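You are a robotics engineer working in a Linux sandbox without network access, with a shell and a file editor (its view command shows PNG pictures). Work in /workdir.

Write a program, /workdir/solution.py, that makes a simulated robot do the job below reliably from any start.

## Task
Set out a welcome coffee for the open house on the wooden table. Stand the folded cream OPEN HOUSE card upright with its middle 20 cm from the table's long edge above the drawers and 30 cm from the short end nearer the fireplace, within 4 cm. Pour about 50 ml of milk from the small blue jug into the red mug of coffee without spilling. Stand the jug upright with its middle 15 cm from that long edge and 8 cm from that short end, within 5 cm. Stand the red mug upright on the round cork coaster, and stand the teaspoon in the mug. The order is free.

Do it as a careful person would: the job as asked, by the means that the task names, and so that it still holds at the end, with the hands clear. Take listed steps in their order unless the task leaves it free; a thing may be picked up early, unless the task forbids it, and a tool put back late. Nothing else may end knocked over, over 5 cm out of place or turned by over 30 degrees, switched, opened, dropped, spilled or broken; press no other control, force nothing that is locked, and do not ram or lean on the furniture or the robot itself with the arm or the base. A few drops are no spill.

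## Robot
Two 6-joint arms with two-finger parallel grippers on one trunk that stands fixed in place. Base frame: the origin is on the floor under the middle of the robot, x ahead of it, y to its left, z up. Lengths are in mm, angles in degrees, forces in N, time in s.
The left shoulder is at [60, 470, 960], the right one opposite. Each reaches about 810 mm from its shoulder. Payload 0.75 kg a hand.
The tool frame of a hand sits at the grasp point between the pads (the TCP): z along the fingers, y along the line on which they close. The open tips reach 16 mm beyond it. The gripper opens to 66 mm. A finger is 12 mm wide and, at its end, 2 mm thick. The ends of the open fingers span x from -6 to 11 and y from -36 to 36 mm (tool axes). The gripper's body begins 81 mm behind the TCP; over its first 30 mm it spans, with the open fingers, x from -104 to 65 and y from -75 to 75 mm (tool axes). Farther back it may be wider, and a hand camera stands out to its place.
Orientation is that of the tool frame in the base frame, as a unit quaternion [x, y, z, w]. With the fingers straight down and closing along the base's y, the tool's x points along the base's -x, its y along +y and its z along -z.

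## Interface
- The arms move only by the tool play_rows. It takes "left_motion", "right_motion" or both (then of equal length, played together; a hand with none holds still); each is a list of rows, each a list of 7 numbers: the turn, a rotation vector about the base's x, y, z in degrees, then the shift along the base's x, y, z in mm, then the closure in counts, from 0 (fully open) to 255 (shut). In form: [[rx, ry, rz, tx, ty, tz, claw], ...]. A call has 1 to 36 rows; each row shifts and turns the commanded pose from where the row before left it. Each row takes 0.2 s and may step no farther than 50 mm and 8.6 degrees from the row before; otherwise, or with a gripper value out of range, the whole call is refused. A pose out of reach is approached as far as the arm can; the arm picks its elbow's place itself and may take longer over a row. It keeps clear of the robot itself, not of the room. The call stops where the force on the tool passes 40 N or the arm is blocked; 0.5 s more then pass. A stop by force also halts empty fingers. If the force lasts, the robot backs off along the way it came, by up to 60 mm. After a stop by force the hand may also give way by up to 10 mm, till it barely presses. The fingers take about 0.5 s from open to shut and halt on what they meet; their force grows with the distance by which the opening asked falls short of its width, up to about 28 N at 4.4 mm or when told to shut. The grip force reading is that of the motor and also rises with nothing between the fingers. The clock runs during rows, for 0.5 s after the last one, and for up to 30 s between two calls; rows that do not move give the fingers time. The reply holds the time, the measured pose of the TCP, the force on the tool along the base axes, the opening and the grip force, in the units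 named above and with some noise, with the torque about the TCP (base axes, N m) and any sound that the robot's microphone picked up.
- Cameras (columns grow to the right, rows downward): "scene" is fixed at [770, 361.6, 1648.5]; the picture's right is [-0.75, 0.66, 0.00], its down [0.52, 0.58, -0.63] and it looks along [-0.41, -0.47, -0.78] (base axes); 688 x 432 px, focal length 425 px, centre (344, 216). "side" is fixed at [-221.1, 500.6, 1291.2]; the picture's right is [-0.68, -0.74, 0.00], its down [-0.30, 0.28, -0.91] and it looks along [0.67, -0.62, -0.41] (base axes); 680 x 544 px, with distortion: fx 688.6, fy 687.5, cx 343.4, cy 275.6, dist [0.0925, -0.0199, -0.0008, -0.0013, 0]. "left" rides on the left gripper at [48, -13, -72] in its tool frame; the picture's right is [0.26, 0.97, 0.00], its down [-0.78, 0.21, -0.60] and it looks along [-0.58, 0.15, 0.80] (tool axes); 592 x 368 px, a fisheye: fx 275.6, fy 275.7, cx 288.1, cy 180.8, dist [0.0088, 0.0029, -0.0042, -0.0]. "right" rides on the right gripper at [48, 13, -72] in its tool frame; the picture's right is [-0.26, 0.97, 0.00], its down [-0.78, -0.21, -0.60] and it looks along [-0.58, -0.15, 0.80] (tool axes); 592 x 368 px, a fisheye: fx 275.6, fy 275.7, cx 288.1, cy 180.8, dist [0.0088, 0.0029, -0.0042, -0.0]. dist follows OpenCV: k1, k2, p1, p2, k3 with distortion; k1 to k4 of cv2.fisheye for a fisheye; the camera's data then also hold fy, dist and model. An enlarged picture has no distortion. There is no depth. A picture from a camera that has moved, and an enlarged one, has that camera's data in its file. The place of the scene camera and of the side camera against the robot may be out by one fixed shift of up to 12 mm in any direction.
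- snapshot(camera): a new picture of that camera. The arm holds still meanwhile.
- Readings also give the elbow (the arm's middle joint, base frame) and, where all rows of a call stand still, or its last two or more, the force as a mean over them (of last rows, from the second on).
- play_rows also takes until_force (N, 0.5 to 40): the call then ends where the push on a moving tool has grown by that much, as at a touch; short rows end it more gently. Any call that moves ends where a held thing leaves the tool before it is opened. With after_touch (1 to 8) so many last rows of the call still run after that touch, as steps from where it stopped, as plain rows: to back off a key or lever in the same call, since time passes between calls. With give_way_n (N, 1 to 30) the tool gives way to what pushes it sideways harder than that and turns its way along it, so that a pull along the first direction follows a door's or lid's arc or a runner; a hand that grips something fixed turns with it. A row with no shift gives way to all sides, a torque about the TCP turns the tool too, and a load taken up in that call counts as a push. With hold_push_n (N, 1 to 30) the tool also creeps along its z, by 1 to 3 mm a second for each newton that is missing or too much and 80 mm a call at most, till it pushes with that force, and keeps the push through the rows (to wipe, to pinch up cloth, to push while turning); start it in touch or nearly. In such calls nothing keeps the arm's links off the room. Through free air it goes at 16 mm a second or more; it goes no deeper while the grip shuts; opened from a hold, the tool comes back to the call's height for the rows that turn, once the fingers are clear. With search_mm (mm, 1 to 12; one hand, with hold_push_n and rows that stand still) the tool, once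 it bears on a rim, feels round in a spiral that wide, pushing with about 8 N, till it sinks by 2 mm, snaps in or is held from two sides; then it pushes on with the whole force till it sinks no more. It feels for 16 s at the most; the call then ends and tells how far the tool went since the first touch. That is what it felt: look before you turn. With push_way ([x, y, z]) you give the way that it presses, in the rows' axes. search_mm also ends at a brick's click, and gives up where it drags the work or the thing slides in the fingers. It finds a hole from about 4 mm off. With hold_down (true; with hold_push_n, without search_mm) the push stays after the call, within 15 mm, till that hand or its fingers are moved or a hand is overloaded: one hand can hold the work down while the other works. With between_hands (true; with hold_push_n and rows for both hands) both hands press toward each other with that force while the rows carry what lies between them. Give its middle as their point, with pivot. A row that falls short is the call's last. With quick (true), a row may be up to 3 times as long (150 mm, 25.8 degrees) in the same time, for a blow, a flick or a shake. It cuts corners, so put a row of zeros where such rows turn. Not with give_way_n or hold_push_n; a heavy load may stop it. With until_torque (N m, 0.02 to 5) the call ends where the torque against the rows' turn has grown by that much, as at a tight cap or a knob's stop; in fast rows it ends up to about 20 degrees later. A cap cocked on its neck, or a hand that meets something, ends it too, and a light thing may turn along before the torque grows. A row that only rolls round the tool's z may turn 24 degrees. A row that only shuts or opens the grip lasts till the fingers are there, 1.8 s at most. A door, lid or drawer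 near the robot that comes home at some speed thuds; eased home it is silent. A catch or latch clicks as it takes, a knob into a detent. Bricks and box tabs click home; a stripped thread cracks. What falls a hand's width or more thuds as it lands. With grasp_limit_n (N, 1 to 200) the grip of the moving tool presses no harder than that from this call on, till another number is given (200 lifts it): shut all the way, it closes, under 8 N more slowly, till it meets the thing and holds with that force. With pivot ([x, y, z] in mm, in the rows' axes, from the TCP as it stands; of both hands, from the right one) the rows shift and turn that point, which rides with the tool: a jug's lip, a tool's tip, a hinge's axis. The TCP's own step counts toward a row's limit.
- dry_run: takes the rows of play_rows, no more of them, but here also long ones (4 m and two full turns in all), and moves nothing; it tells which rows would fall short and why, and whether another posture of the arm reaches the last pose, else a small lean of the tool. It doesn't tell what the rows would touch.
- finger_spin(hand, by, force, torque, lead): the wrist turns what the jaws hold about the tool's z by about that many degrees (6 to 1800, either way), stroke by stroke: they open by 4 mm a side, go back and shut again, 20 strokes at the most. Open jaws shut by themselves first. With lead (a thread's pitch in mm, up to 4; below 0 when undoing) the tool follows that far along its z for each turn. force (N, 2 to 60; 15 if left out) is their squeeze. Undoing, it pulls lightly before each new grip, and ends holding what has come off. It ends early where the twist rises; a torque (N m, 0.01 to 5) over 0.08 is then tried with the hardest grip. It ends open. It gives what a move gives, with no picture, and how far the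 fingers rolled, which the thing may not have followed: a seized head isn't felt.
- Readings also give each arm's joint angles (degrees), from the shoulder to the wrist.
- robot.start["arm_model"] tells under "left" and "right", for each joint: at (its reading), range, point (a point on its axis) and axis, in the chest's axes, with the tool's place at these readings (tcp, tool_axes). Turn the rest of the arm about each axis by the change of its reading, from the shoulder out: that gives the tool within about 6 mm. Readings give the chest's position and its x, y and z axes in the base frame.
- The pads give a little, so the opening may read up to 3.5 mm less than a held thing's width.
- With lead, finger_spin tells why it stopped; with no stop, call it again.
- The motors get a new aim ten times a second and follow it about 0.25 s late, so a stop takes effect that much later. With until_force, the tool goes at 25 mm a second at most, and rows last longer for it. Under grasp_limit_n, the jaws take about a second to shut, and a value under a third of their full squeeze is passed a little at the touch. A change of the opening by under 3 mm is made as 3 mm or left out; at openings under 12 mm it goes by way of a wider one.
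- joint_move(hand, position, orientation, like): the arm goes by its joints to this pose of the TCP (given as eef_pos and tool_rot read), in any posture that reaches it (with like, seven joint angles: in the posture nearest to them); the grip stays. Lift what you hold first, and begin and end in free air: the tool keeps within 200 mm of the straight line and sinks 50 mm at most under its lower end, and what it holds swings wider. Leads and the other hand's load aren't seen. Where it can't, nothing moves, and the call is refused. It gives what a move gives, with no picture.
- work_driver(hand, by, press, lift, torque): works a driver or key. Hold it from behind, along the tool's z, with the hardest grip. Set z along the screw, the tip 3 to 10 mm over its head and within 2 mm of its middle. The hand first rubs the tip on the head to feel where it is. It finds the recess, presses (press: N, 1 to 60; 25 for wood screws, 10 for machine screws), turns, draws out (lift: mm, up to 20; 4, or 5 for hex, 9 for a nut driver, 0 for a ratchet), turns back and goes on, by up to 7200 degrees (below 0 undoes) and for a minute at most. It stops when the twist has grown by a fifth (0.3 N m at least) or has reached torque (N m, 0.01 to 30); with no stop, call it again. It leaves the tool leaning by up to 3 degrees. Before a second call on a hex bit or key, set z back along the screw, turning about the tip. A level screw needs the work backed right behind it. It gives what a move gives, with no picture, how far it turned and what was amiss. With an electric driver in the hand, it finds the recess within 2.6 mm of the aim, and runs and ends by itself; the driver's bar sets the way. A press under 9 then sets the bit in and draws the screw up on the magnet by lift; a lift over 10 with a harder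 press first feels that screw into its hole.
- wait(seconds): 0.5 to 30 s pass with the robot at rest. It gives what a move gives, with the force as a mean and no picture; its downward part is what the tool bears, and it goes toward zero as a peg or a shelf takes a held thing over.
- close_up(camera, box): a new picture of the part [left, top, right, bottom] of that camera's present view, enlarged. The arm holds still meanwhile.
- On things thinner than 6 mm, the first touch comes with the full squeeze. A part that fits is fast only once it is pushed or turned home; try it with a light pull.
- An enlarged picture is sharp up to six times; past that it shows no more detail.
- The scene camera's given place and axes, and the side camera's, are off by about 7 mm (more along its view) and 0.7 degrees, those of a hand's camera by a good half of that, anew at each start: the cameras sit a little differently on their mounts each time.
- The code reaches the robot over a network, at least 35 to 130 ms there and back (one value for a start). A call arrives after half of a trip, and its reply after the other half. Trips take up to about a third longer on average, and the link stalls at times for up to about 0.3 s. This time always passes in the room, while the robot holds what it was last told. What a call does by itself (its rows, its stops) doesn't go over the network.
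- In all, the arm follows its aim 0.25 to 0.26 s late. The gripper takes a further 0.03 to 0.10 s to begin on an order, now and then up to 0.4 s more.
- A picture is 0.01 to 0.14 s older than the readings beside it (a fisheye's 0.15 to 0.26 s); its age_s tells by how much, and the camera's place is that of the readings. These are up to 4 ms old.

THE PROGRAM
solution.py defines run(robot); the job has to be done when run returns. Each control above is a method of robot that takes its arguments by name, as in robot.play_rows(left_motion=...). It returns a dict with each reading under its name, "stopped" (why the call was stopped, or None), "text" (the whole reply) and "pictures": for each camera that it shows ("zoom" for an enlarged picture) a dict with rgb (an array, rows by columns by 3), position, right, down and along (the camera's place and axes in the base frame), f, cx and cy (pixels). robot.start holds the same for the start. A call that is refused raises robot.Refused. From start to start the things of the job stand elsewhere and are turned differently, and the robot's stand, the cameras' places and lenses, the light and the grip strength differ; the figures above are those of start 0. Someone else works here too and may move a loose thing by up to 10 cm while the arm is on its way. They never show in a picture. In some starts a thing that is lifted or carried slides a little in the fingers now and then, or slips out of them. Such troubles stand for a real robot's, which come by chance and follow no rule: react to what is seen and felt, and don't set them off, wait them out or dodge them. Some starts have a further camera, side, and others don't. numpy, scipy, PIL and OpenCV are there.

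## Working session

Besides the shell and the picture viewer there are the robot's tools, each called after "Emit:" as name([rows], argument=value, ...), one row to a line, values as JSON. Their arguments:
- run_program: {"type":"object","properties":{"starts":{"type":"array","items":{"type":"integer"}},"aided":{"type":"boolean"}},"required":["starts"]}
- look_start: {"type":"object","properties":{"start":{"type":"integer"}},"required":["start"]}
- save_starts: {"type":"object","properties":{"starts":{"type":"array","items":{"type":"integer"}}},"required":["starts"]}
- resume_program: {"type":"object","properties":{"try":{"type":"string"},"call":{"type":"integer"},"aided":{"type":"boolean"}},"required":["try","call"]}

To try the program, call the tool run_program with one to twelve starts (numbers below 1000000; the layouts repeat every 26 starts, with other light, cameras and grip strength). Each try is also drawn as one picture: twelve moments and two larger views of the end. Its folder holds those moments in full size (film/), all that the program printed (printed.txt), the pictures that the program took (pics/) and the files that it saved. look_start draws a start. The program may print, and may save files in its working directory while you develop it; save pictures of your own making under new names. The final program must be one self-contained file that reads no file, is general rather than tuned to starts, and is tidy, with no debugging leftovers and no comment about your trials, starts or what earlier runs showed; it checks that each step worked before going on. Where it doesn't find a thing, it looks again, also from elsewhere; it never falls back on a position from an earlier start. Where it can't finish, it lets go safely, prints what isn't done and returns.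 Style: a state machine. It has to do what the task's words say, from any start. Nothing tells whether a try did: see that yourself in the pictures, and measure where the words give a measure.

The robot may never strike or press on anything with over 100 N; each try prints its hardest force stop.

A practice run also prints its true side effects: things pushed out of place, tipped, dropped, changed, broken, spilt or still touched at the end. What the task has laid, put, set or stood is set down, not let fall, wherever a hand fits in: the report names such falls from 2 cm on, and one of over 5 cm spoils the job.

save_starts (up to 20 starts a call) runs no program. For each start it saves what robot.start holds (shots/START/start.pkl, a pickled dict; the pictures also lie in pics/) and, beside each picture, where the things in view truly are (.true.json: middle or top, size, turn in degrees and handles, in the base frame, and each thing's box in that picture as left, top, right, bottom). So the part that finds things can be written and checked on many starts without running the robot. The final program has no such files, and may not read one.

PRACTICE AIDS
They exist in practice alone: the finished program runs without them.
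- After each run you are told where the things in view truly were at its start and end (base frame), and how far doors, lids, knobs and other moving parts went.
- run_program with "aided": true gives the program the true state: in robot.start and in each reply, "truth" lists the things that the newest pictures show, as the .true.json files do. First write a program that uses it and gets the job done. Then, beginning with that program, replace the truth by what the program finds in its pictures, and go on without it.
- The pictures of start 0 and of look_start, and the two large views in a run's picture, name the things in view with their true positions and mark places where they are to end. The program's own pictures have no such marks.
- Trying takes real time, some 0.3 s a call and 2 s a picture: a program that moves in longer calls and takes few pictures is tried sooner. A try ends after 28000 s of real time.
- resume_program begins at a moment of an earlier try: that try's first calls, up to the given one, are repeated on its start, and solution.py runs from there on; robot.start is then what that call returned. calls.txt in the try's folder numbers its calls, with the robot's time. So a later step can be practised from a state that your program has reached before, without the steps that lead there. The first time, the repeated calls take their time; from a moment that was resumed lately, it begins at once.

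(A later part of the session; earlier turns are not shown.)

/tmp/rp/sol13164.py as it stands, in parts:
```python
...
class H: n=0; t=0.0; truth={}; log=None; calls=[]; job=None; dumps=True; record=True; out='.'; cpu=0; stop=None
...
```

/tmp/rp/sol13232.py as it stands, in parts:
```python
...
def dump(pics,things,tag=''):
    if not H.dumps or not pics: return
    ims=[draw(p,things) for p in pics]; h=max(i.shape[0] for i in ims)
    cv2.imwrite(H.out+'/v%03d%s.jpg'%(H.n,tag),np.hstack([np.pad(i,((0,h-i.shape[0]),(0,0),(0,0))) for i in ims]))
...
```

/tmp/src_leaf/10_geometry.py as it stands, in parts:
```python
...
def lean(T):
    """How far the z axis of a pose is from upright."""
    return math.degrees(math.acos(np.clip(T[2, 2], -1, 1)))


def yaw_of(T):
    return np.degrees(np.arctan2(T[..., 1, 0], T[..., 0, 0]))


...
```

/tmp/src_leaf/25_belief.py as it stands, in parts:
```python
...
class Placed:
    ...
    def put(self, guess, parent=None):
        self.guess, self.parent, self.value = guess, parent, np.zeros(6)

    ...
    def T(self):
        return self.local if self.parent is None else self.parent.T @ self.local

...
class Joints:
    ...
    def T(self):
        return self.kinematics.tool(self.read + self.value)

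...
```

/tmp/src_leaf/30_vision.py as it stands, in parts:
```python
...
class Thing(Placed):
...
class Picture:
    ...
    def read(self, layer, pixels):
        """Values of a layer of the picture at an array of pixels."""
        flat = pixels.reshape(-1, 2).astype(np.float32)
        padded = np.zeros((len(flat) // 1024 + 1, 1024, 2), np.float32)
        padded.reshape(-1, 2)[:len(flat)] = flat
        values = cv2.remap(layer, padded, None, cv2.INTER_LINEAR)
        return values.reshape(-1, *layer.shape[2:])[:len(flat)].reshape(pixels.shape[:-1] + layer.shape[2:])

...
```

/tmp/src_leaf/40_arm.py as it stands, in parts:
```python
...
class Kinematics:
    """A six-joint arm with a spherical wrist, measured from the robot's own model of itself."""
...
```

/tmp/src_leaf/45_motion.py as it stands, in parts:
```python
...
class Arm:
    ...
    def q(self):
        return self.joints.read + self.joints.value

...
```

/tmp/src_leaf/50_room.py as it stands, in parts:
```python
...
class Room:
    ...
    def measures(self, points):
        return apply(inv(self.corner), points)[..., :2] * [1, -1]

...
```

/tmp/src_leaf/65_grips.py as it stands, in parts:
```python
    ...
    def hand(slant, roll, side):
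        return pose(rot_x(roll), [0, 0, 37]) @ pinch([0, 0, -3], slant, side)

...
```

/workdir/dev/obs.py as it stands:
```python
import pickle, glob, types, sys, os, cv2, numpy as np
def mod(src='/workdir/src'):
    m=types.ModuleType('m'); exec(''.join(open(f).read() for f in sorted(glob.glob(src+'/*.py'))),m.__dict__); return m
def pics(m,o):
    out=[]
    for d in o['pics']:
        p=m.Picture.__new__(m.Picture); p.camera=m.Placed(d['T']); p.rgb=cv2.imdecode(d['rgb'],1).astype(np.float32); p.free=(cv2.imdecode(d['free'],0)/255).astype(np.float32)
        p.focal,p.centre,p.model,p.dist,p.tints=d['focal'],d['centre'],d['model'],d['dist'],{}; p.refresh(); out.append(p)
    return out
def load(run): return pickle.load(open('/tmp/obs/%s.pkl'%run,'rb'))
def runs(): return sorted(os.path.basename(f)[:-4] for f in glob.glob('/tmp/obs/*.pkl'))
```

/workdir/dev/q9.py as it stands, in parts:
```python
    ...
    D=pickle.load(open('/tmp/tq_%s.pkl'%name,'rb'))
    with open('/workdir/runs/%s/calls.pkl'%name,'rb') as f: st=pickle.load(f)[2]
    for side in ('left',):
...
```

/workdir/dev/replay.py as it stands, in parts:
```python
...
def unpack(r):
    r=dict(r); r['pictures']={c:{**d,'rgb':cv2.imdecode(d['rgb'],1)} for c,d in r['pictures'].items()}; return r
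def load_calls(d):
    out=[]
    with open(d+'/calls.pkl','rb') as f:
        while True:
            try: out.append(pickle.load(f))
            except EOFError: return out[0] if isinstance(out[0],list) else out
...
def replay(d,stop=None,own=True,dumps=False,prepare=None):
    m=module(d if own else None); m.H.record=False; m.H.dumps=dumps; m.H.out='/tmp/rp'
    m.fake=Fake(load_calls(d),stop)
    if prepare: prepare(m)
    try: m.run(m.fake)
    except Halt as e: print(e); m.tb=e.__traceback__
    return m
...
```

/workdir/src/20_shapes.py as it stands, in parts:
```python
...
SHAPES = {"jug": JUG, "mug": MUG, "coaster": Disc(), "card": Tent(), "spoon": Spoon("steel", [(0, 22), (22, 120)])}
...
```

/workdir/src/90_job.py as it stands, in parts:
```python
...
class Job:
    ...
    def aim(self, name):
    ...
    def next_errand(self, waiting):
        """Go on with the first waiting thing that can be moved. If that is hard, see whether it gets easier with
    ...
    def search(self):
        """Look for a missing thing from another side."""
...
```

```bash
cd /workdir/dev && cat > t_r.py <<'EOF'
from replay import *
calls=load_calls('../runs/030_start312')
np.set_printoptions(precision=1,suppress=True,linewidth=200)
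for k in list(range(254,273))+list(range(411,418)):
    c,a,r=calls[k]
    if c in('play_rows','joint_move','wait'):
        rows=np.array(a.get('left_motion',[[0]*7]))
        print(k,c,len(rows),'pos',np.array(r['left_eef_pos']),'F',np.array(r['left_ft_force']),'q',np.array(r['left_joint angles'])[[0,1,3,4,5,6]],'STOP' if r['stopped'] else '')
        if r['stopped']: print(rows[:5,:6].round(1).tolist())
EOF
python t_r.py; cd ..; python -c "
import cv2,numpy as np
ims=[cv2.imread('runs/030_start312/v%03d.jpg'%k) for k in (262,277,422)]
w=max(i.shape[1] for i in ims)
cv2.imwrite('/tmp/a.png',cv2.resize(np.vstack([np.pad(i,((0,0),(0,w-i.shape[1]),(0,0))) for i in ims]),None,fx=0.8,fy=0.8,interpolation=cv2.INTER_AREA))"
```

```text
254 play_rows 3 pos [425.9  -2.6 850.4] F [  6.9 -10.   -0.4] q [ 56.   40.6  73.1 -16.7  43.   42.2] 
255 play_rows 7 pos [422.6  -1.  858.5] F [  8.7 -13.4 -12.3] q [ 56.1  40.   72.  -15.4  46.1  41.4] 
256 wait 1 pos [422.6  -1.2 859. ] F [  8.9 -12.5 -12.9] q [ 56.1  40.   72.  -15.4  46.1  41.4] 
257 play_rows 3 pos [424.3  -3.6 868. ] F [  3.6  -7.2 -13.7] q [ 56.1  39.2  71.9 -15.4  45.7  40.7] 
258 play_rows 3 pos [425.9  -3.1 871. ] F [ 14.9 -22.3 -10.5] q [ 55.9  38.8  72.2 -15.4  45.3  40.5] 
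259 play_rows 2 pos [426.1  -2.8 871.1] F [ 11.6 -16.1  -8.6] q [ 55.9  38.8  72.3 -15.6  45.2  40.6] 
263 play_rows 10 pos [491.9  29.8 863.7] F [-18.5  18.5  -5.1] q [45.2 42.1 67.3  1.7 44.3  4.2] 
264 wait 1 pos [492.5  29.9 864.2] F [-19.3  17.2  -5.2] q [45.1 42.1 67.2  1.7 44.4  4.1] 
265 play_rows 3 pos [497.1  28.  872.7] F [  3.1  -3.  -17.7] q [44.9 42.1 65.8  2.  45.1  3.6] 
266 play_rows 3 pos [496.   29.2 869.8] F [-10.1  10.7  -2.5] q [44.9 42.1 66.3  1.6 44.8  4.2] STOP
[[0.1, 0.1, -0.1, -1.8, 0.9, -1.1], [0.1, 0.1, -0.1, -1.8, 0.9, -1.1], [0.0, 0.0, 0.0, 0.0, 0.0, 0.0]]
267 joint_move 1 pos [496.3  30.  869. ] F [ 7.5 -6.8 -5.9] q [44.9 42.1 66.5  1.6 44.7  4.3] 
268 play_rows 2 pos [496.   30.5 868.5] F [ 12.8 -13.2  -5.2] q [44.9 42.1 66.6  1.6 44.7  4.3] 
272 play_rows 7 pos [491.8  39.8 858.6] F [-17.7  18.1  -4.3] q [44.3 41.8 68.5  2.6 44.9  2. ] STOP
[[-1.0, -0.9, -0.4, 0.2, 1.5, 20.7], [-0.2, -0.5, -1.3, 0.7, 6.7, 0.9], [0.1, -0.3, -2.0, -0.2, 11.2, 0.4], [0.1, -0.3, -2.0, -0.2, 11.2, 0.4], [0.1, -0.2, -1.3, -0.1, 7.5, 0.3]]
411 play_rows 10 pos [496.2  27.  873. ] F [-19.4  18.8  -5.2] q [45.8 42.4 64.9 -1.6 46.2 10.1] 
412 wait 1 pos [496.9  26.4 873.2] F [-17.9  18.1  -6.1] q [45.8 42.7 64.2 -1.6 46.8  9.9] 
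413 play_rows 2 pos [496.5  25.9 873.2] F [-8.2  8.3 -7.3] q [45.8 42.7 64.2 -1.2 46.8  9.6] 
417 play_rows 11 pos [491.9  37.7 859. ] F [-16.9  18.3  -3.5] q [45.  42.3 67.4  0.1 45.8  6.3] STOP
[[-1.5, -1.3, -1.0, -0.0, 3.1, 21.6], [0.2, -0.2, -1.3, 0.0, 7.4, 0.1], [0.3, -0.2, -2.0, 0.1, 11.1, 0.1], [0.3, -0.2, -2.0, 0.0, 11.1, 0.2], [0.3, -0.2, -2.0, 0.0, 11.1, 0.2]]
```

View /tmp/a.png

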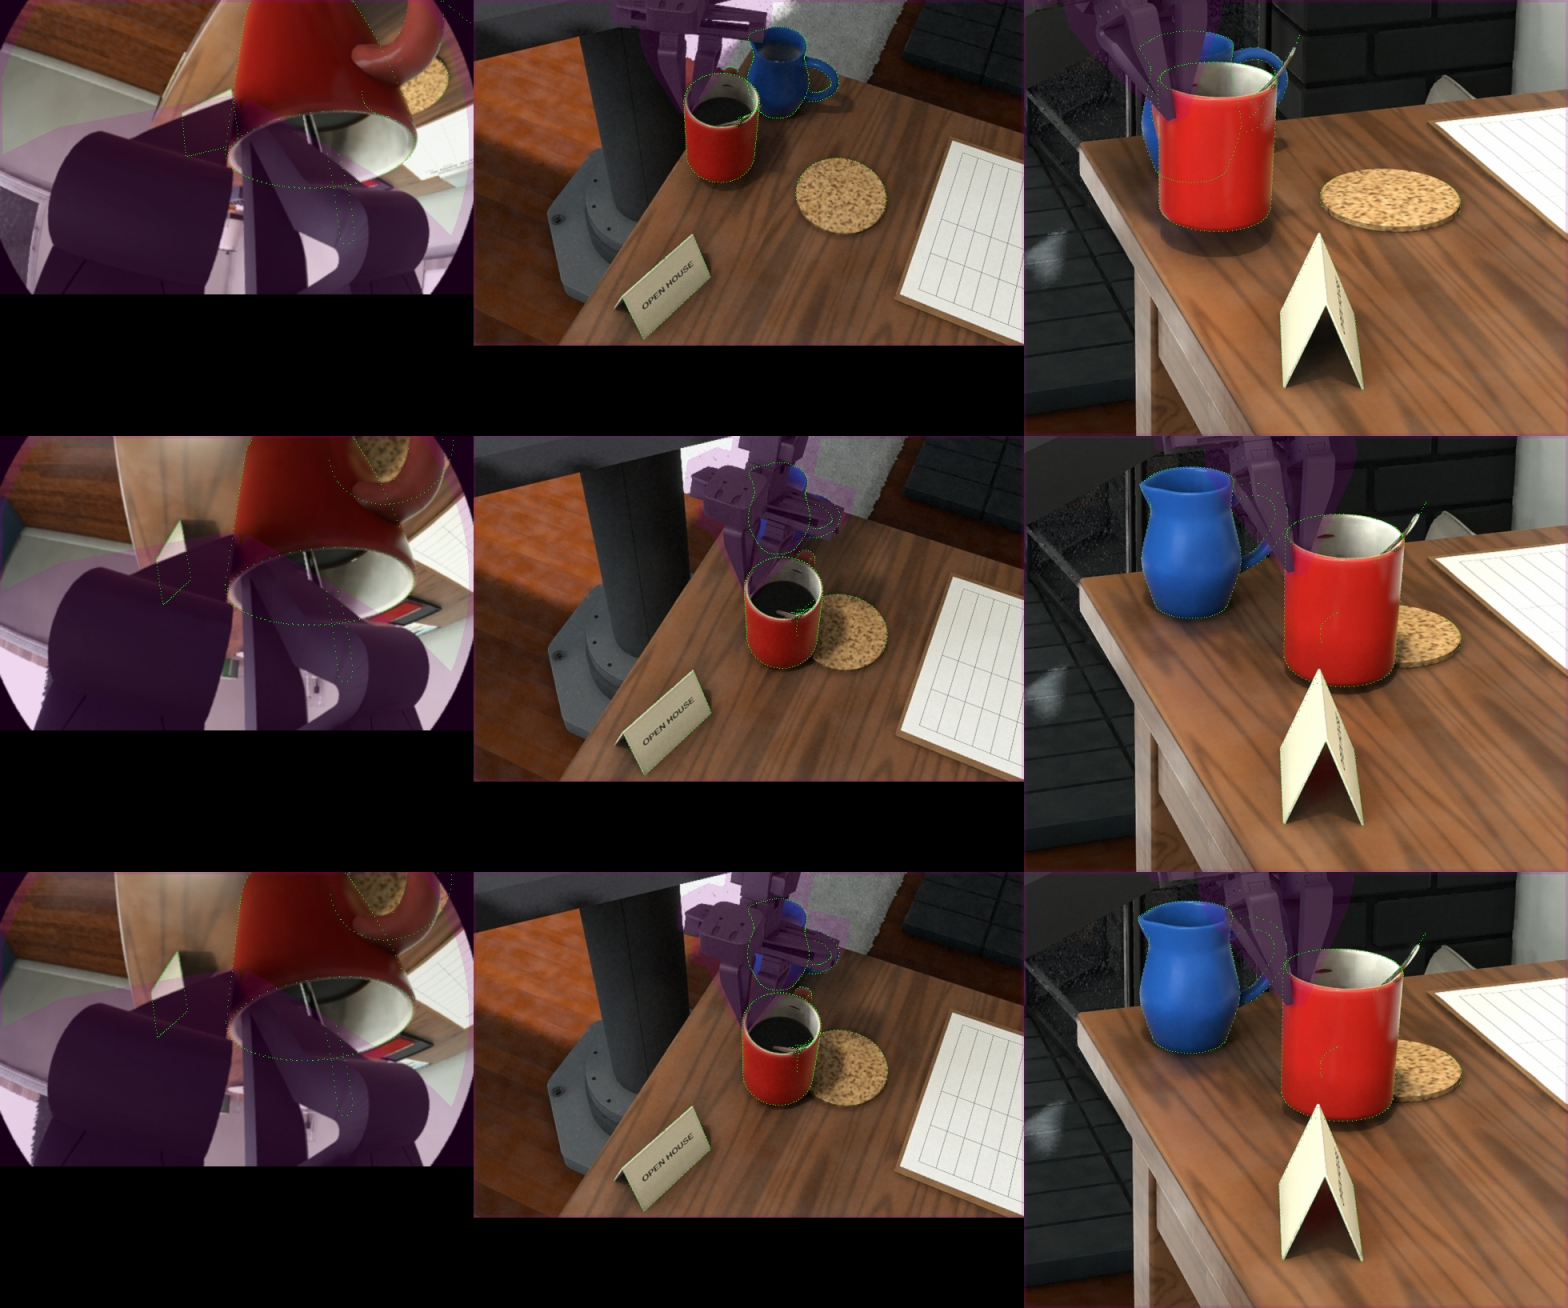

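```bash
cd /workdir/dev && export OMP_NUM_THREADS=1; cat > t_r2.py <<'EOF'
from replay import *
import pickle,copy
def prep(m):
    old=m.Job.next_errand; m.snaps={}
    def ne(job,waiting):
        room=job.room
        m.snaps[m.H.n]=dict(things={n:(t.local,'mug' if t.parent is room.things['mug'] else 'table') for n,t in room.things.items()},table=room.table.T,corner=room.corner,free=room.free_area,tries=dict(job.tries),waiting=waiting,
           joints=[(a.joints.read.copy(),a.joints.value.copy(),a.hand.local,a.camera.local) for a in room.arms],milk=dict(vars(job.milk)),turn=room.spoon_turn)
        pickle.dump(m.snaps,open('/tmp/snaps_%s.pkl'%sys.argv[1],'wb'))
        return old(job,waiting)
    m.Job.next_errand=ne
replay('../runs/'+sys.argv[1],prepare=prep)
EOF
python t_r2.py 030_start312 > o1.txt 2>&1 &
cat > t_f.py <<'EOF'
from replay import *
import obs
m=obs.mod(); np.set_printoptions(precision=1,suppress=True,linewidth=200); data={}
for d in sorted(glob.glob('../runs/02[6-9]_start*')+glob.glob('../runs/030_start*')):
    calls=load_calls(d); st=calls[0][2]; rows=[]
    K={n:m.Kinematics(st['arm_model'][n],st['chest position']) for n in('left','right')}
    for c,a,r in calls[1:]:
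        if isinstance(r,str) or c!='play_rows': continue
        n='left' if 'left_motion' in a else 'right'; q=np.array(r[n+'_joint angles'])[[0,1,3,4,5,6]]
        rows.append([n=='left',*q,q[2]-K[n].crook,*r[n+'_ft_force'],r[n+'_width'],bool(r['stopped']) and 'force' in r['stopped'],*r[n+'_eef_pos']])
    data[d[8:]]=R=np.array(rows,float)
    F=np.linalg.norm(R[:,8:11],axis=1)
    print(d[8:],'crook %.0f'%K['left'].crook,' '.join('%2.0f'%F[(R[:,7]>=a)&(R[:,7]<b)].max(initial=0) for a,b in((0,42),(42,48),(48,55),(55,62),(62,70),(70,85),(85,180))),end=' | ' if len(data)%3 else '\n')
pickle.dump(data,open('/tmp/forces.pkl','wb'))
EOF
python t_f.py; wait; cat o1.txt
```

```text
026_start261 crook 11  0 24 26 24 27 25 19 | 026_start263 crook 11  0  0  0 27 21 23 20 | 026_start264 crook 11  0 27 25 27 27 21 20
026_start267 crook 11  0  0  0 28 26 25 18 | 026_start269 crook 11  0  0 31 28 25 21 19 | 026_start283 crook 11  0  0 23 27 28 25 22
026_start284 crook 11  0 25 29 26 25 22 22 | 026_start285 crook 11  0  0 30 29 28 23 21 | 027_start272 crook 11 30 30 25 23 25 25 19
027_start273 crook 11  0 28 26 28 25 25 20 | 027_start275 crook 11  0  0 22 25 20 21 20 | 027_start282 crook 11  0 29 24 26 25 26 23
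027_start286 crook 11 34 29 28 31 23 24 22 | 027_start288 crook 11  0  0 15 26 21 21 20 | 027_start291 crook 11  0 23 26 25 25 24 18
027_start296 crook 11  0  0 24 24 24 24 20 | 028_start274 crook 11  0 28 27 25 27 21 20 | 028_start276 crook 11 10 25 28 28 26 23 21
028_start277 crook 11  0 28 29 25 24 23 24 | 028_start279 crook 11  0 28 27 26 24 21 20 | 028_start296 crook 11  0  0 20 27 24 23 19
028_start297 crook 11  0  0 22 24 24 17 31 | 029_start300 crook 11  0  0 23 35 24 23 21 | 029_start301 crook 11  0 29 24 25 22 22 21
029_start302 crook 11  0 21 26 25 23 24 23 | 029_start303 crook 11  0 29 31 25 29 23 24 | 029_start304 crook 11 31 29 20 23 24 22 20
029_start305 crook 11  0 28 30 28 26 21 21 | 029_start306 crook 11  0  0 30 29 26 24 21 | 029_start307 crook 11  0  0 25 22 24 25 23
030_start308 crook 11  0 30 26 28 25 25 23 | 030_start309 crook 11  0  0 25 24 24 25 22 | 030_start310 crook 11  0 25 28 28 23 22 20
030_start311 crook 11  0 28 30 24 27 22 20 | 030_start312 crook 11 36 34 33 33 30 27 21 | 030_start313 crook 11  0  0 24 29 23 26 20
030_start314 crook 11  0  0 22 24 26 21 19 | 030_start315 crook 11  0  0 26 27 21 23 21 | 030_start316 crook 11  0  0 27 24 21 23 22
030_start317 crook 11  0 30 26 26 21 22 19 | 030_start318 crook 11  0  0 23 25 25 23 19 | 030_start319 crook 11  0  0 11 30 26 24 20
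carry: the left arm was stopped: stopped in row 3 (left hand): the force on the tool passed its limit at 40 N (the readings are from after the stop); the commanded pose is now the measured one
carry: the left arm was stopped: stopped in row 3 (left hand): the force on the tool passed its limit at 40 N (the readings are from after the stop); the commanded pose is now the measured one
carry: the left arm was stopped: stopped in row 4 (left hand): the force on the tool passed its limit at 40 N (the readings are from after the stop); the commanded pose is now the measured one
lift: the right arm was stopped: stopped in row 7 (right hand): the held thing left the tool; the commanded pose is now the measured one
no way is found to move the card
Not done: the card does not stand at its place (52 ml of milk poured)
```

```bash
cd /workdir/dev && export OMP_NUM_THREADS=1; cat > snap.py <<'EOF'
import pickle,obs,numpy as np,time
from replay import load_calls,unpack
np.set_printoptions(precision=1,suppress=True,linewidth=200)
def first_call(run):
    with open('/workdir/runs/%s/calls.pkl'%run,'rb') as f: return unpack(pickle.load(f)[2])
def job_at(m,run,n):
    s=pickle.load(open('/tmp/snaps_%s.pkl'%run,'rb'))[n]
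    class R: start=first_call(run)
    job=m.Job(R); room=job.room; room.table.put(s['table']); room.corner=s['corner']; room.free_area=s['free']; room.missing=set(); room.spoon_turn=s['turn']
    for name,(L,par) in s['things'].items(): room.things[name]=m.Thing(m.SHAPES[name],L,room.table)
    if s['things']['spoon'][1]=='mug': room.things['spoon'].parent=room.things['mug']; room.things['spoon'].shape=m.DIPPED_SPOON
    for a,(r,v,h,c) in zip(room.arms,s['joints']): a.joints.read=r; a.joints.value=v; a.hand.put(h,a.joints); a.camera.put(c,a.hand)
    job.tries.update(s['tries']); vars(job.milk).update(s['milk']); return job,s['waiting']
def trace(m):
    old=m.Job.plan
    def plan(job,name,aim,**o):
        c,e=old(job,name,aim,**o); out=''
        if e: T=e.aim().moves[e.move,-1]; out='%s lean %.0f -> %s yaw %.0f'%(e.arm.name,180-m.lean(e.grip.T),job.room.measures(T[:3,3]).round(),m.yaw_of(T))
        print('    plan',name,aim.__name__,list(o),'from',job.room.measures(job.room.things[name].at).round(),'%.2f'%c,out); return c,e
    m.Job.plan=plan
EOF
cat > t_p.py <<'EOF'
from snap import *
m=obs.mod(); trace(m)
for n in (139,459,529,915):
    job,w=job_at(m,'030_start312',n); print(n,w,dict(job.tries),{k:(job.room.measures(t.at).round(),round(t.yaw)) for k,t in job.room.things.items()},job.room.free_area)
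    e=job.next_errand(w); print('  =>',e and (e.name,e.aim.func.__name__))
EOF
python t_p.py
```

```text
139 ['card', 'mug', 'jug'] {'table': 1, 'spoon': 1} {'card': (array([ 68., 361.]), 116), 'coaster': (array([191., 177.]), 0), 'jug': (array([71., 78.]), 45), 'mug': (array([ 82., 207.]), 135), 'spoon': (array([ 82., 208.]), 7)} [200.  362.3]
    plan card aim [] from [ 68. 361.] inf 
    plan card aside_aim ['onward'] from [ 68. 361.] 5.08 right lean 34 -> [ 55. 300.] yaw 90
    plan card aim [] from [ 55. 300.] inf 
    plan mug aim [] from [ 82. 207.] 0.30 left lean 15 -> [191. 177.] yaw 120
    plan card aim [] from [ 68. 361.] inf 
    plan card aside_aim ['onward'] from [ 68. 361.] 2.83 right lean 34 -> [ 55. 230.] yaw 90
    plan card aim [] from [ 55. 230.] inf 
    plan jug aim [] from [71. 78.] inf 
    plan mug aside_aim ['onward', 'clear_of'] from [ 82. 207.] 1.81 left lean 15 -> [195.  55.] yaw 120
    plan card aim [] from [ 68. 361.] inf 
    plan card aside_aim ['onward'] from [ 68. 361.] 2.83 right lean 34 -> [ 55. 230.] yaw 90
    plan card aim [] from [ 55. 230.] 2.22 left lean 41 -> [192. 292.] yaw 135
    plan jug aside_aim ['onward', 'clear_of'] from [71. 78.] 1.48 left lean 0 -> [55. 55.] yaw 30
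    plan card aim [] from [ 68. 361.] inf 
    plan card aside_aim ['onward'] from [ 68. 361.] 5.08 right lean 34 -> [ 55. 300.] yaw 90
    plan card aim [] from [ 55. 300.] inf 
  => ('mug', 'aside_aim')
459 ['card', 'jug'] {'table': 1, 'spoon': 1, 'mug': 4} {'card': (array([ 68., 361.]), 116), 'coaster': (array([193., 178.]), 0), 'jug': (array([72., 78.]), 44), 'mug': (array([192., 180.]), 121), 'spoon': (array([193., 181.]), -7)} [200.  362.3]
    plan card aim [] from [ 68. 361.] inf 
    plan card aside_aim ['onward'] from [ 68. 361.] 2.82 right lean 34 -> [ 55. 230.] yaw 90
    plan card aim [] from [ 55. 230.] inf 
    plan jug aim [] from [72. 78.] 4.36 left lean 10 -> [ 78. 212.] yaw -120
    plan card aim [] from [ 68. 361.] inf 
    plan card aside_aim ['onward'] from [ 68. 361.] 2.82 right lean 34 -> [ 55. 230.] yaw 90
    plan card aim [] from [ 55. 230.] inf 
    plan mug aside_aim ['onward', 'clear_of'] from [192. 180.] 1.44 left lean 15 -> [195.  55.] yaw 120
    plan card aim [] from [ 68. 361.] inf 
    plan card aside_aim ['onward'] from [ 68. 361.] 2.82 right lean 34 -> [ 55. 230.] yaw 90
    plan card aim [] from [ 55. 230.] 2.48 left lean 41 -> [192. 292.] yaw 135
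    plan jug aside_aim ['onward', 'clear_of'] from [72. 78.] 0.56 left lean 0 -> [55. 55.] yaw 0
    plan card aim [] from [ 68. 361.] inf 
    plan card aside_aim ['onward'] from [ 68. 361.] 2.82 right lean 34 -> [ 55. 230.] yaw 90
    plan card aim [] from [ 55. 230.] inf 
  => ('mug', 'aside_aim')
529 ['card', 'mug', 'jug'] {'table': 1, 'spoon': 1, 'mug': 5} {'card': (array([ 68., 361.]), 116), 'coaster': (array([193., 178.]), 0), 'jug': (array([72., 78.]), 44), 'mug': (array([196.,  55.]), 119), 'spoon': (array([197.,  56.]), -8)} [200.  362.3]
    plan card aim [] from [ 68. 361.] inf 
    plan card aside_aim ['onward'] from [ 68. 361.] 2.82 right lean 34 -> [ 55. 230.] yaw 90
    plan card aim [] from [ 55. 230.] 2.49 left lean 41 -> [192. 292.] yaw 135
    plan mug aim [] from [196.  55.] 0.64 left lean 15 -> [193. 178.] yaw 120
    plan card aim [] from [ 68. 361.] inf 
    plan card aside_aim ['onward'] from [ 68. 361.] 2.82 right lean 34 -> [ 55. 230.] yaw 90
    plan card aim [] from [ 55. 230.] inf 
    plan jug aim [] from [72. 78.] 3.16 left lean 0 -> [100. 124.] yaw -100
    plan card aim [] from [ 68. 361.] inf 
    plan card aside_aim ['onward'] from [ 68. 361.] 2.82 right lean 34 -> [ 55. 230.] yaw 90
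    plan card aim [] from [ 55. 230.] 2.10 left lean 40 -> [192. 292.] yaw 135
    plan jug aside_aim ['onward', 'clear_of'] from [72. 78.] 1.45 left lean 0 -> [55. 90.] yaw 30
    plan card aim [] from [ 68. 361.] inf 
    plan card aside_aim ['onward'] from [ 68. 361.] 2.82 right lean 34 -> [ 55. 230.] yaw 90
    plan card aim [] from [ 55. 230.] 3.08 left lean 53 -> [192. 292.] yaw 120
  => ('card', 'aside_aim')
915 ['card'] {'table': 1, 'spoon': 1, 'mug': 6, 'card': 1, 'jug': 1} {'card': (array([ 85., 366.]), 117), 'coaster': (array([193., 179.]), 0), 'jug': (array([157.,  78.]), -120), 'mug': (array([193., 180.]), 119), 'spoon': (array([193., 181.]), -8)} [200.  362.3]
    plan card aim [] from [ 85. 366.] inf 
    plan card aside_aim ['onward'] from [ 85. 366.] inf 
    plan mug aside_aim ['onward', 'clear_of'] from [193. 180.] 1.04 left lean 15 -> [ 55. 160.] yaw 30
    plan card aim [] from [ 85. 366.] inf 
    plan card aside_aim ['onward'] from [ 85. 366.] inf 
    plan jug aside_aim ['onward', 'clear_of'] from [157.  78.] 0.06 left lean 0 -> [160.  55.] yaw -120
    plan card aim [] from [ 85. 366.] inf 
    plan card aside_aim ['onward'] from [ 85. 366.] inf 
  => None
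```

```bash
cd /workdir && python - <<'EOF'
import glob,re,numpy as np
rows=[]
for d in sorted(glob.glob('runs/02[3-9]_start*')+glob.glob('runs/030_start*')):
    cur=None
    for l in open(d+'/log.txt'):
        if ' errand ' in l:
            cur=None
            g=re.search(r'errand card (\w+) (\w+) hand lean (\d+) at \[([^]]*)\] leeway (\d+)',l)
            if g:
                at=np.array(g[4].split(),float); cur=dict(run=d[5:].replace('_start',':'),lean=int(g[3]),y=abs(at[1]),ev=[]); rows.append(cur)
        elif cur is not None:
            if 'fingers (0' in l: cur['ev'].append('g'+l.split()[-1])
            elif '== lift' in l: st='lift'
            elif '== carry' in l: st='carry'
            elif '== lower' in l: st='lower'
            elif 'REPLY play_rows' in l: cur['ev'].append(('OUT-' if 'left the' in l else 'FORCE-')+st)
            elif '== put_down' in l: cur['ev'].append('slid')
            elif 'HELD card' in l and len(cur['ev'])==1: g=re.search(r'lean ([\d.]+) low ([-\d.]+) w ([\d.]+) tips ([\d.]+)',l); cur['ev'].append('L%.0f w%.0f t%.0f'%(float(g[1]),float(g[3]),float(g[4])))
rows=[r for r in rows if r['ev']]
for y0,y1,name in((0,1,'roll 0'),(1,3,'roll 10'),(3,9,'roll 20')):
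    R=[r for r in rows if y0<=r['y']<y1]; print(name,len(R),'out',sum(any('OUT' in e for e in r['ev']) for r in R))
    for r in R:
        if y0 or any('OUT' in e or e=='slid' for e in r['ev']): print('   ',r['run'],r['lean'],*r['ev'])
EOF
```

```text
Traceback (most recent call last):
  File "<stdin>", line 18, in <module>
TypeError: 'NoneType' object is not subscriptable
```

```bash
cd /workdir && cat > dev/t_grips.py <<'EOF'
import glob,re,sys,numpy as np
rows=[]
for d in sorted(sum((glob.glob('/workdir/runs/%s_start*'%p) for p in sys.argv[1:]),[])):
    cur=None
    for l in open(d+'/log.txt'):
        if ' errand ' in l:
            cur=None
            g=re.search(r'errand card (\w+) (\w+) hand lean (\d+) at \[([^]]*)\] leeway (\d+)',l)
            if g:
                at=np.array(g[4].split(),float); cur=dict(run=d[14:].replace('_start',':'),lean=int(g[3]),y=abs(at[1]),ev=[]); rows.append(cur)
        elif cur is not None:
            if 'fingers (0' in l: cur['ev'].append('g'+l.split()[-1])
            elif '== lift' in l: st='lift'
            elif '== carry' in l: st='carry'
            elif '== lower' in l: st='lower'
            elif 'REPLY play_rows' in l: cur['ev'].append(('OUT-' if 'left the' in l else 'FORCE-')+st)
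            elif '== put_down' in l: cur['ev'].append('slid')
            elif 'HELD card' in l and len(cur['ev'])==1: g=re.search(r'lean ([\d.]+) low ([-\d.]+) w ([\d.]+)',l); cur['ev'].append('L%.0f w%.0f'%(float(g[1]),float(g[3])))
rows=[r for r in rows if r['ev']]
for y0,y1,name in((0,1,'roll 0'),(1,3,'roll 10'),(3,9,'roll 20')):
    R=[r for r in rows if y0<=r['y']<y1]; print(name,len(R),'out',sum(any('OUT' in e for e in r['ev']) for r in R))
    print('   ','; '.join(' '.join([r['run'],str(r['lean']),*r['ev']]) for r in R if y0 or any('OUT' in e or e=='slid' for e in r['ev'])))
EOF
python dev/t_grips.py '02[3-9]' 030
```

```text
roll 0 46 out 5
    023:225 15 g18.3 L1 w17 OUT-carry; 027:291 28 g20.3 L1 w20 OUT-carry slid; 028:297 0 g17.7 L6 w18 OUT-carry FORCE-lower OUT-carry; 029:306 28 g19.8 L1 w20 OUT-lower OUT-carry; 030:316 50 g20.9 L1 w21 OUT-carry
roll 10 22 out 6
    023:222 41 g18.6 L4 w18; 023:222 18 g18.2 OUT-lift; 023:227 44 g19.7 L11 w17; 024:281 51 g22.0 L8 w20; 026:269 41 g20.2 L8 w19; 026:284 30 g18.9 L0 w19; 026:285 18 g16.9 L3 w17; 027:272 51 g20.1 L8 w19 OUT-carry; 027:272 51 g19.5 L6 w20; 027:273 41 g18.3 L7 w17 OUT-carry; 028:274 18 g17.2 L6 w16 OUT-carry; 028:276 51 g23.4 L5 w23; 028:276 41 g21.6 L4 w21; 028:279 44 g20.7 L17 w14; 029:300 18 g16.9 L8 w16; 029:302 51 g21.6 L3 w21; 029:304 41 g19.7 L3 w19; 029:307 51 g23.3 L3 w23; 030:311 18 g15.4 OUT-lift; 030:311 18 g18.0 OUT-lift; 030:311 18 g17.4 L10 w16; 030:313 41 g18.9 L8 w18
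roll 20 17 out 6
    023:52 34 g19.6 OUT-lift; 023:52 34 g21.5 L20 w15; 023:52 53 g21.5 L20 w17; 024:278 44 g16.1 L17 w14; 027:275 34 g17.1 L17 w12; 027:282 44 g17.0 L12 w15; 027:286 34 g19.2 OUT-lift slid; 027:286 34 g13.4 L18 w10 slid; 027:288 34 g19.4 L16 w16; 028:274 44 g19.5 L19 w15 OUT-carry; 029:300 44 g22.5 L19 w18; 029:301 34 g21.0 OUT-lift; 029:305 44 g20.6 L15 w17; 030:308 44 g20.6 L16 w17; 030:310 25 g18.2 OUT-lift; 030:312 34 g19.7 OUT-lift; 030:314 34 g20.3 L16 w17
```

```bash
cd /workdir && ls src dev && wc -l src/*.py && cat src/50_room*.py
```

```text
dev:
base.py
c1.py
c2.py
c3.py
calls.pkl
common.py
d1.py
d2.py
d3.py
d4.py
data.py
dbg.py
dips
e1.py
e10.py
e2.py
e3.py
e4.py
e5.py
e6.py
e7.py
e8.py
e9.py
ed.py
ends.py
exp_common.py
f1.py
fing.py
fit0.py
herr.pkl
herr.py
herr2.py
hooks.py
lay.py
lev.py
lev2.py
lib.py
log.txt
m1.png
m2.png
m_jug.png
m_mug.png
mont.py
noside.py
o0.txt
o1.txt
o2.txt
obs.py
p1.py
p2.py
p3.py
p4.py
p5.py
p6.py
par.sh
plot.py
q1.py
q2.py
q3.py
q4.py
q5.py
q6.py
q7.py
q8.py
q9.py
r1.py
replay.py
s1.py
s2.py
s3.py
shape.py
shape2.py
show.sh
snap.py
summ.py
t1.py
t2.py
t3.py
t4.py
t_card.py
t_f.py
t_find.py
t_grips.py
t_lev.py
t_lev2.py
t_lev3.py
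t_p.py
t_r.py
t_r2.py
t_tmp.py
t_v.py
t_yaw.py
t_yaw2.py
t_yaw3.py
t_yaw4.py
views
z1.py

src:
00_head.py
10_geometry.py
20_shapes.py
25_belief.py
30_vision.py
40_arm.py
45_motion.py
50_room.py
60_plan.py
65_grips.py
90_job.py
    16 src/00_head.py
   126 src/10_geometry.py
   270 src/20_shapes.py
    85 src/25_belief.py
   363 src/30_vision.py
   144 src/40_arm.py
   172 src/45_motion.py
   278 src/50_room.py
   290 src/60_plan.py
   112 src/65_grips.py
   562 src/90_job.py
  2418 total
# ----------------------------------------------------------------------------
# The room: where things are, kept up to date from all cameras.
# ----------------------------------------------------------------------------

# Standard deviations of corrections: three turns, then three shifts.
ON_TABLE = [0.05, 0.05, 10, 6, 6, 0.1]
LEANING = [1.5, 1.5, 10, 6, 6, 1]
IN_HAND = [3, 3, 3, 3, 3, 3]
HAND_SLACK = np.array([0.3, 0.3, 0.3, 1.2, 1.2, 1.2])


def verdict(shares):
    """Whether a thing's outline met its edges in the pictures; None if it was hardly in view."""
    met, seen = np.moveaxis(shares, -1, 0)
    overall, clear_view = met.sum(0) > 0.5 * seen.sum(0) - 0.12, (met > np.maximum(0.6, 0.75 * seen)).any(0)
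    return bool((overall | clear_view).all()) if seen.sum(0).max() > 0.25 else None


class Room:
    """The things, the table's corner and the true places of cameras and hands."""

    def __init__(self, link):
        self.link, self.arms, self.belief = link, link.arms, Belief()
        self.table, self.slab = Placed(np.eye(4)), Thing(Slab(), np.eye(4))
        self.things, self.missing, self.sighted = {}, set(SHAPES), set()
        self.corner = self.free_area = self.spoon_turn = None
        self.cameras = {arm.name: arm.camera for arm in self.arms}
        self.lenses = link.robot.start["pictures"]
        self.fixed = [name for name in ("scene", "side") if name in self.lenses]
        for name in self.fixed:
            self.cameras[name] = Placed(camera_pose(self.lenses[name]))
            self.belief.admit(self.cameras[name], [0.6, 0.6, 0.6, 8, 8, 9])
        for arm in self.arms:
            self.belief.admit(arm.joints, [0.8, 1, 1, 2.5, 2.5, 2.5])
            self.belief.admit(arm.camera, [0.3, 0.3, 0.3, 3.5, 3.5, 3.5])

    @property
    def middle(self):
        """A point amid the things, or in front of the robot while none is known."""
        return np.median([t.at for t in self.things.values()] or [[450, 0, TABLE_Z]], axis=0)

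    def riding_on(self, carrier):
        return [t for t in self.things.values() if t.rides_on(carrier)]

    def spot(self, inward, along):
        """The point of the table that is so far from its long edge and from its short end."""
        return apply(self.corner, [inward, -along, 0])

    def measures(self, points):
        return apply(inv(self.corner), points)[..., :2] * [1, -1]

    def beyond_free_area(self, points):
        """How far points lie toward the table's clutter, or too near its edge."""
        measures = self.measures(points)
        return np.maximum(measures - self.free_area - 30, 3 * (30 - measures)).max(-1).clip(0)

    def layout(self):
        return {name: (t.parent, t.local) for name, t in self.things.items()}

    def changed_since(self, layout, by):
        """Whether a part of any thing has moved by so much against what carries it."""
        for name, thing in self.things.items():
            parent, before = layout.get(name, (None, None))
            if parent is not thing.parent:
                return True
            moves = apply(thing.local, thing.shape.cloud) - apply(before, thing.shape.cloud)
            if thing.shape is not DIPPED_SPOON and np.linalg.norm(moves, axis=1).max() > by:
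                return True
        return False

    def resting_poses(self, name, T):
        """How a thing may rest under a pose, from low to high: at the coaster's rim it is in doubt."""
        if name == "coaster" or "coaster" not in self.things:
            return [standing(T[:2, 3], yaw_of(T), TABLE_Z)]
        poses = [resting(SHAPES[name], T, self.things["coaster"].at, Disc.radius + more) for more in (-8, 0, 8)]
        return poses[:1] + [b for a, b in zip(poses, poses[1:]) if not np.allclose(a, b, atol=0.01)]

    def revise(self, thing, T, parent):
        """Believe a thing to be in another pose. A standing mug that seems turned was rather misjudged before,
        so the spoon in it goes on leaning the same way."""
        for rider in self.things.values():
            if rider.parent is thing and thing.parent is self.table:
                rider.put(pose(rot_z(thing.yaw - yaw_of(T))) @ rider.local, thing)
        thing.place(T, parent)

    def stand(self, name, T):
        """Believe a thing to rest under a pose."""
        rest = self.resting_poses(name, T)[0]
        thing = self.things.setdefault(name, Thing(SHAPES[name], rest))
        thing.shape = SHAPES[name]
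        self.revise(thing, rest, self.table)

    @contextlib.contextmanager
    def supposing(self, name, T):
        """Take a standing thing to be elsewhere for a while."""
        thing = self.things[name]
        real = thing.local
        thing.place(T, self.table)
        yield
        thing.put(real, self.table)

    def dip(self, turn, slope=31):
        """Believe the spoon to lean in the mug."""
        spoon = self.things["spoon"]
        self.belief.dismiss(spoon)
        spoon.shape, self.spoon_turn = DIPPED_SPOON, turn
        spoon.put(spoon_in_mug(turn, slope), self.things["mug"])

    def forget(self, name):
        self.missing.discard(name)
        if name in self.things:
            self.belief.dismiss(self.things.pop(name))

    def picture(self, name, focus=None):
        """A picture of a camera, enlarged on the points of focus; None if they are out of its view."""
        if focus is None:
            return self.masked(name, self.link.call("snapshot", camera=name)["pictures"][name])
        lens = Picture(self.lenses[name], self.cameras[name])
        size = np.array(lens.free.shape[::-1])
        pixels = lens.project(focus)
        middle, half = (pixels.max(0) + pixels.min(0)) / 2, np.maximum(np.ptp(pixels, axis=0) / 2 + 6, size / 14)
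        box = np.clip([middle - half, middle + half], 0, size).astype(int)
        if (box[1] - box[0]).min() < 24:
            return None
        return self.masked(name, self.link.call("close_up", camera=name, box=box.ravel().tolist())["pictures"]["zoom"])

    def masked(self, name, data):
        picture = Picture(data, self.cameras[name])
        for arm in self.arms:
            bodies = arm.kinematics.bodies(arm.hand.T, arm.q, arm.opening)
            picture.hide(bodies[:2] if arm.name == name else bodies)
        return picture

    def close_ups(self, things, margin):
        corners = box_points(*[(-margin, margin)] * 2, (0, 1), 999)
        focus = np.vstack([t.cloud[::3, None] + corners for t in things]).reshape(-1, 3)
        return [p for p in (self.picture(name, focus) for name in self.fixed) if p]

    def calibrate_mount(self, arm, pictures):
        """Find where the hand's camera sits from where it sees the finger tips; False if it does not see them."""
        tips = Thing(FingerTips(arm.opening), np.eye(4), arm.hand)
        for picture in pictures:
            picture.free[3:-3, 3:-3] = 1
            picture.refresh()
        shifts = np.vstack([square_grid(11, 1.0) + depth * UP for depth in range(-12, 13, 2)])
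        tried = np.hstack([0 * shifts, shifts @ arm.camera.T[:3, :3].T])
        scores = sum(agreement(p, tips, tried, slack=1.0) for p in pictures)
        arm.camera.value = arm.camera.value - np.r_[0, 0, 0, shifts[scores.argmax()]]
        cov, shares = adjust(self.belief, pictures, [tips], (2.5, 2, 1.5, 1, 1))
        if shares[0][..., 0].max(0).min() < 0.5:
            self.belief.assume(self.belief.mean)
            return False
        self.belief.cov, self.belief.mean = cov, self.belief.values
        return True

    def keep(self, picture):
        """Tie a picture of a hand's camera to the table for later use."""
        picture.camera = Placed(inv(self.table.T) @ picture.T, self.table)
        return picture

    def register(self, picture):
        """Fit the place of a kept picture to the things as they are now believed to stand."""
        belief = Belief()
        belief.admit(picture.camera, [0.5, 0.5, 0.5, 5, 5, 5])
        known = [t for name, t in self.things.items() if name not in self.missing]
        adjust(belief, [picture], known, blockers=self.blockers())

    def search_table(self, pictures, names):
        """Give each of these things its likeliest place anywhere on the table in front of the robot."""
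        for name in sorted(names):
            _, T = search(pictures, SHAPES[name], np.array([450, 0, TABLE_Z]), 500, tries=6)
            if T is not None:
                self.stand(name, T)
                self.missing.add(name)

    def fix_corner(self, pictures, goals):
        """Find the table's corner, and take the strip that the things and their goals span as free of clutter."""
        places = np.array([t.at for t in self.things.values()])
        score, corner = find_corner(pictures, places, self.blockers())
        if score < 0.5:
            return False
        self.corner = corner
        self.belief.dismiss(self.table)
        self.free_area = np.maximum(np.max(goals, axis=0), [0, self.measures(places)[:, 1].max()])
        return True

    def blockers(self):
        return [t for t in self.things.values() if t.shape.height > 30] + [self.slab]

    def fit(self, pictures):
        """Fit everything to the pictures; returns the covariance and a verdict by thing."""
        things = {name: t for name, t in self.things.items() if t.shape is not DIPPED_SPOON}
        for thing in things.values():
            thing.put(thing.local, thing.parent)
            at_rest = LEANING if lean(thing.T) > 1 else ON_TABLE
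            self.belief.admit(thing, at_rest if thing.parent is self.table else IN_HAND)
        cov, shares = adjust(self.belief, pictures, list(things.values()), blockers=self.blockers())
        return cov, dict(zip(things, map(verdict, shares)))

    def observe(self, arms, doubt=0.0):
        """Bring the belief up to date with pictures of these arms' cameras and the fixed ones."""
        for arm in arms:
            arm.relax()
            arm.hand.put(np.eye(4), arm.joints)
            self.belief.admit(arm.hand, HAND_SLACK * (1 if arm.load is None else 2))
        if self.corner is None:
            self.belief.admit(self.table, [1e-3, 1e-3, 3, 40, 40, 1e-3])
        near = [self.picture(arm.name) for arm in arms]
        if not self.things:
            return near
        pictures = near + self.close_ups(self.things.values(), 25)
        self.align_cameras(pictures, doubt)
        before = self.layout()
        cov, verdicts = self.fit(pictures)
        doubted = [name for name in verdicts if verdicts[name] is False]
        if any([self.seek(name, pictures) for name in doubted]):
            pictures = near + self.close_ups(self.things.values(), 25)
            cov, verdicts = self.fit(pictures)
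        self.belief.cov, self.belief.mean = cov, self.belief.values
        self.sighted = {name for name in verdicts if verdicts[name]}
        self.missing -= self.sighted
        for name in set(doubted) - self.sighted:
            parent, local = before[name]
            self.revise(self.things[name], parent.T @ local, parent)
            if parent is self.table:
                self.missing.add(name)
        if self.spoon_turn is not None and "spoon" in self.missing and "mug" in self.sighted:
            self.seek_spoon_in_mug(pictures)
        return pictures

    def align_cameras(self, pictures, doubt):
        """Bring the cameras that are known too roughly for a fit near to their places."""
        things = [t for t in self.things.values() if t.parent is self.table]
        at_things = np.hstack([np.radians(np.cross(np.eye(3), self.middle).T), np.eye(3)])
        for picture in pictures:
            L = self.belief.lever(picture.camera)
            cov = L @ self.belief.cov @ L.T
            if np.trace(at_things @ cov @ at_things.T) > 7 ** 2:
                align(self.belief, picture, things, cov + np.diag([0] * 3 + [doubt ** 2] * 3))

    def seek(self, name, pictures):
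        """Search for a thing that isn't seen where it was believed to be; True if there is a likelier place."""
        thing = self.things[name]
        if thing.parent is self.table:
            pictures = pictures + self.close_ups([thing], 130)
            level = standing(thing.at, thing.yaw, TABLE_Z)
            found = [search(pictures, thing.shape, level[:3, 3], 200), sweep(pictures, thing.shape, level, 12)]
            rests = self.resting_poses(name, max(found, key=first)[1])
            score, T = max((sweep(pictures, thing.shape, rest, 12) for rest in rests), key=first)
        else:
            score, T = swing(pictures, thing)
        half_hidden = thing.parent is self.table and any(arm.load for arm in self.arms)
        if score < sum(agreement(p, thing, np.zeros((1, 6)))[0] for p in pictures) + (0.2 if half_hidden else 0.03):
            return False
        self.revise(thing, T, thing.parent)
        return True

    def seek_spoon_in_mug(self, pictures):
        """See whether the spoon has stayed in the mug in which it was let go, and which way it leans."""
        swings, slopes = np.array(list(itertools.product(range(-60, 61, 3), range(22, 35, 3)))).T
        poses = self.things["mug"].T @ list(map(spoon_in_mug, self.spoon_turn + swings, slopes))
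        scores = sum(handle_shows(p, poses) for p in pictures) - np.abs(swings) / 300 - np.abs(slopes - 31) / 60
        if scores.max() > 0.25:
            self.dip(self.spoon_turn + swings[scores.argmax()], slopes[scores.argmax()])
            self.missing.discard("spoon")

    def level(self, arm, low, high):
        """The level of the drink between two bounds, as an arm's camera and the fixed ones see it; else None."""
        mug = self.things["mug"]
        focus = mug.at + box_points((-50, 50), (-50, 50), (60, 110), 999)
        pictures = [self.picture(name, focus) for name in (arm.name, *self.fixed)]
        scores = sum(waterline(p, mug, [self.things["jug"]]) for p in pictures if p) * (LEVELS > low) * (LEVELS < high)
        if scores.max() < 0.25:
            return None
        weights = np.maximum(scores - 0.6 * scores.max(), 0) * (np.abs(LEVELS - LEVELS[scores.argmax()]) < 2)
        return weights @ LEVELS / weights.sum()
```

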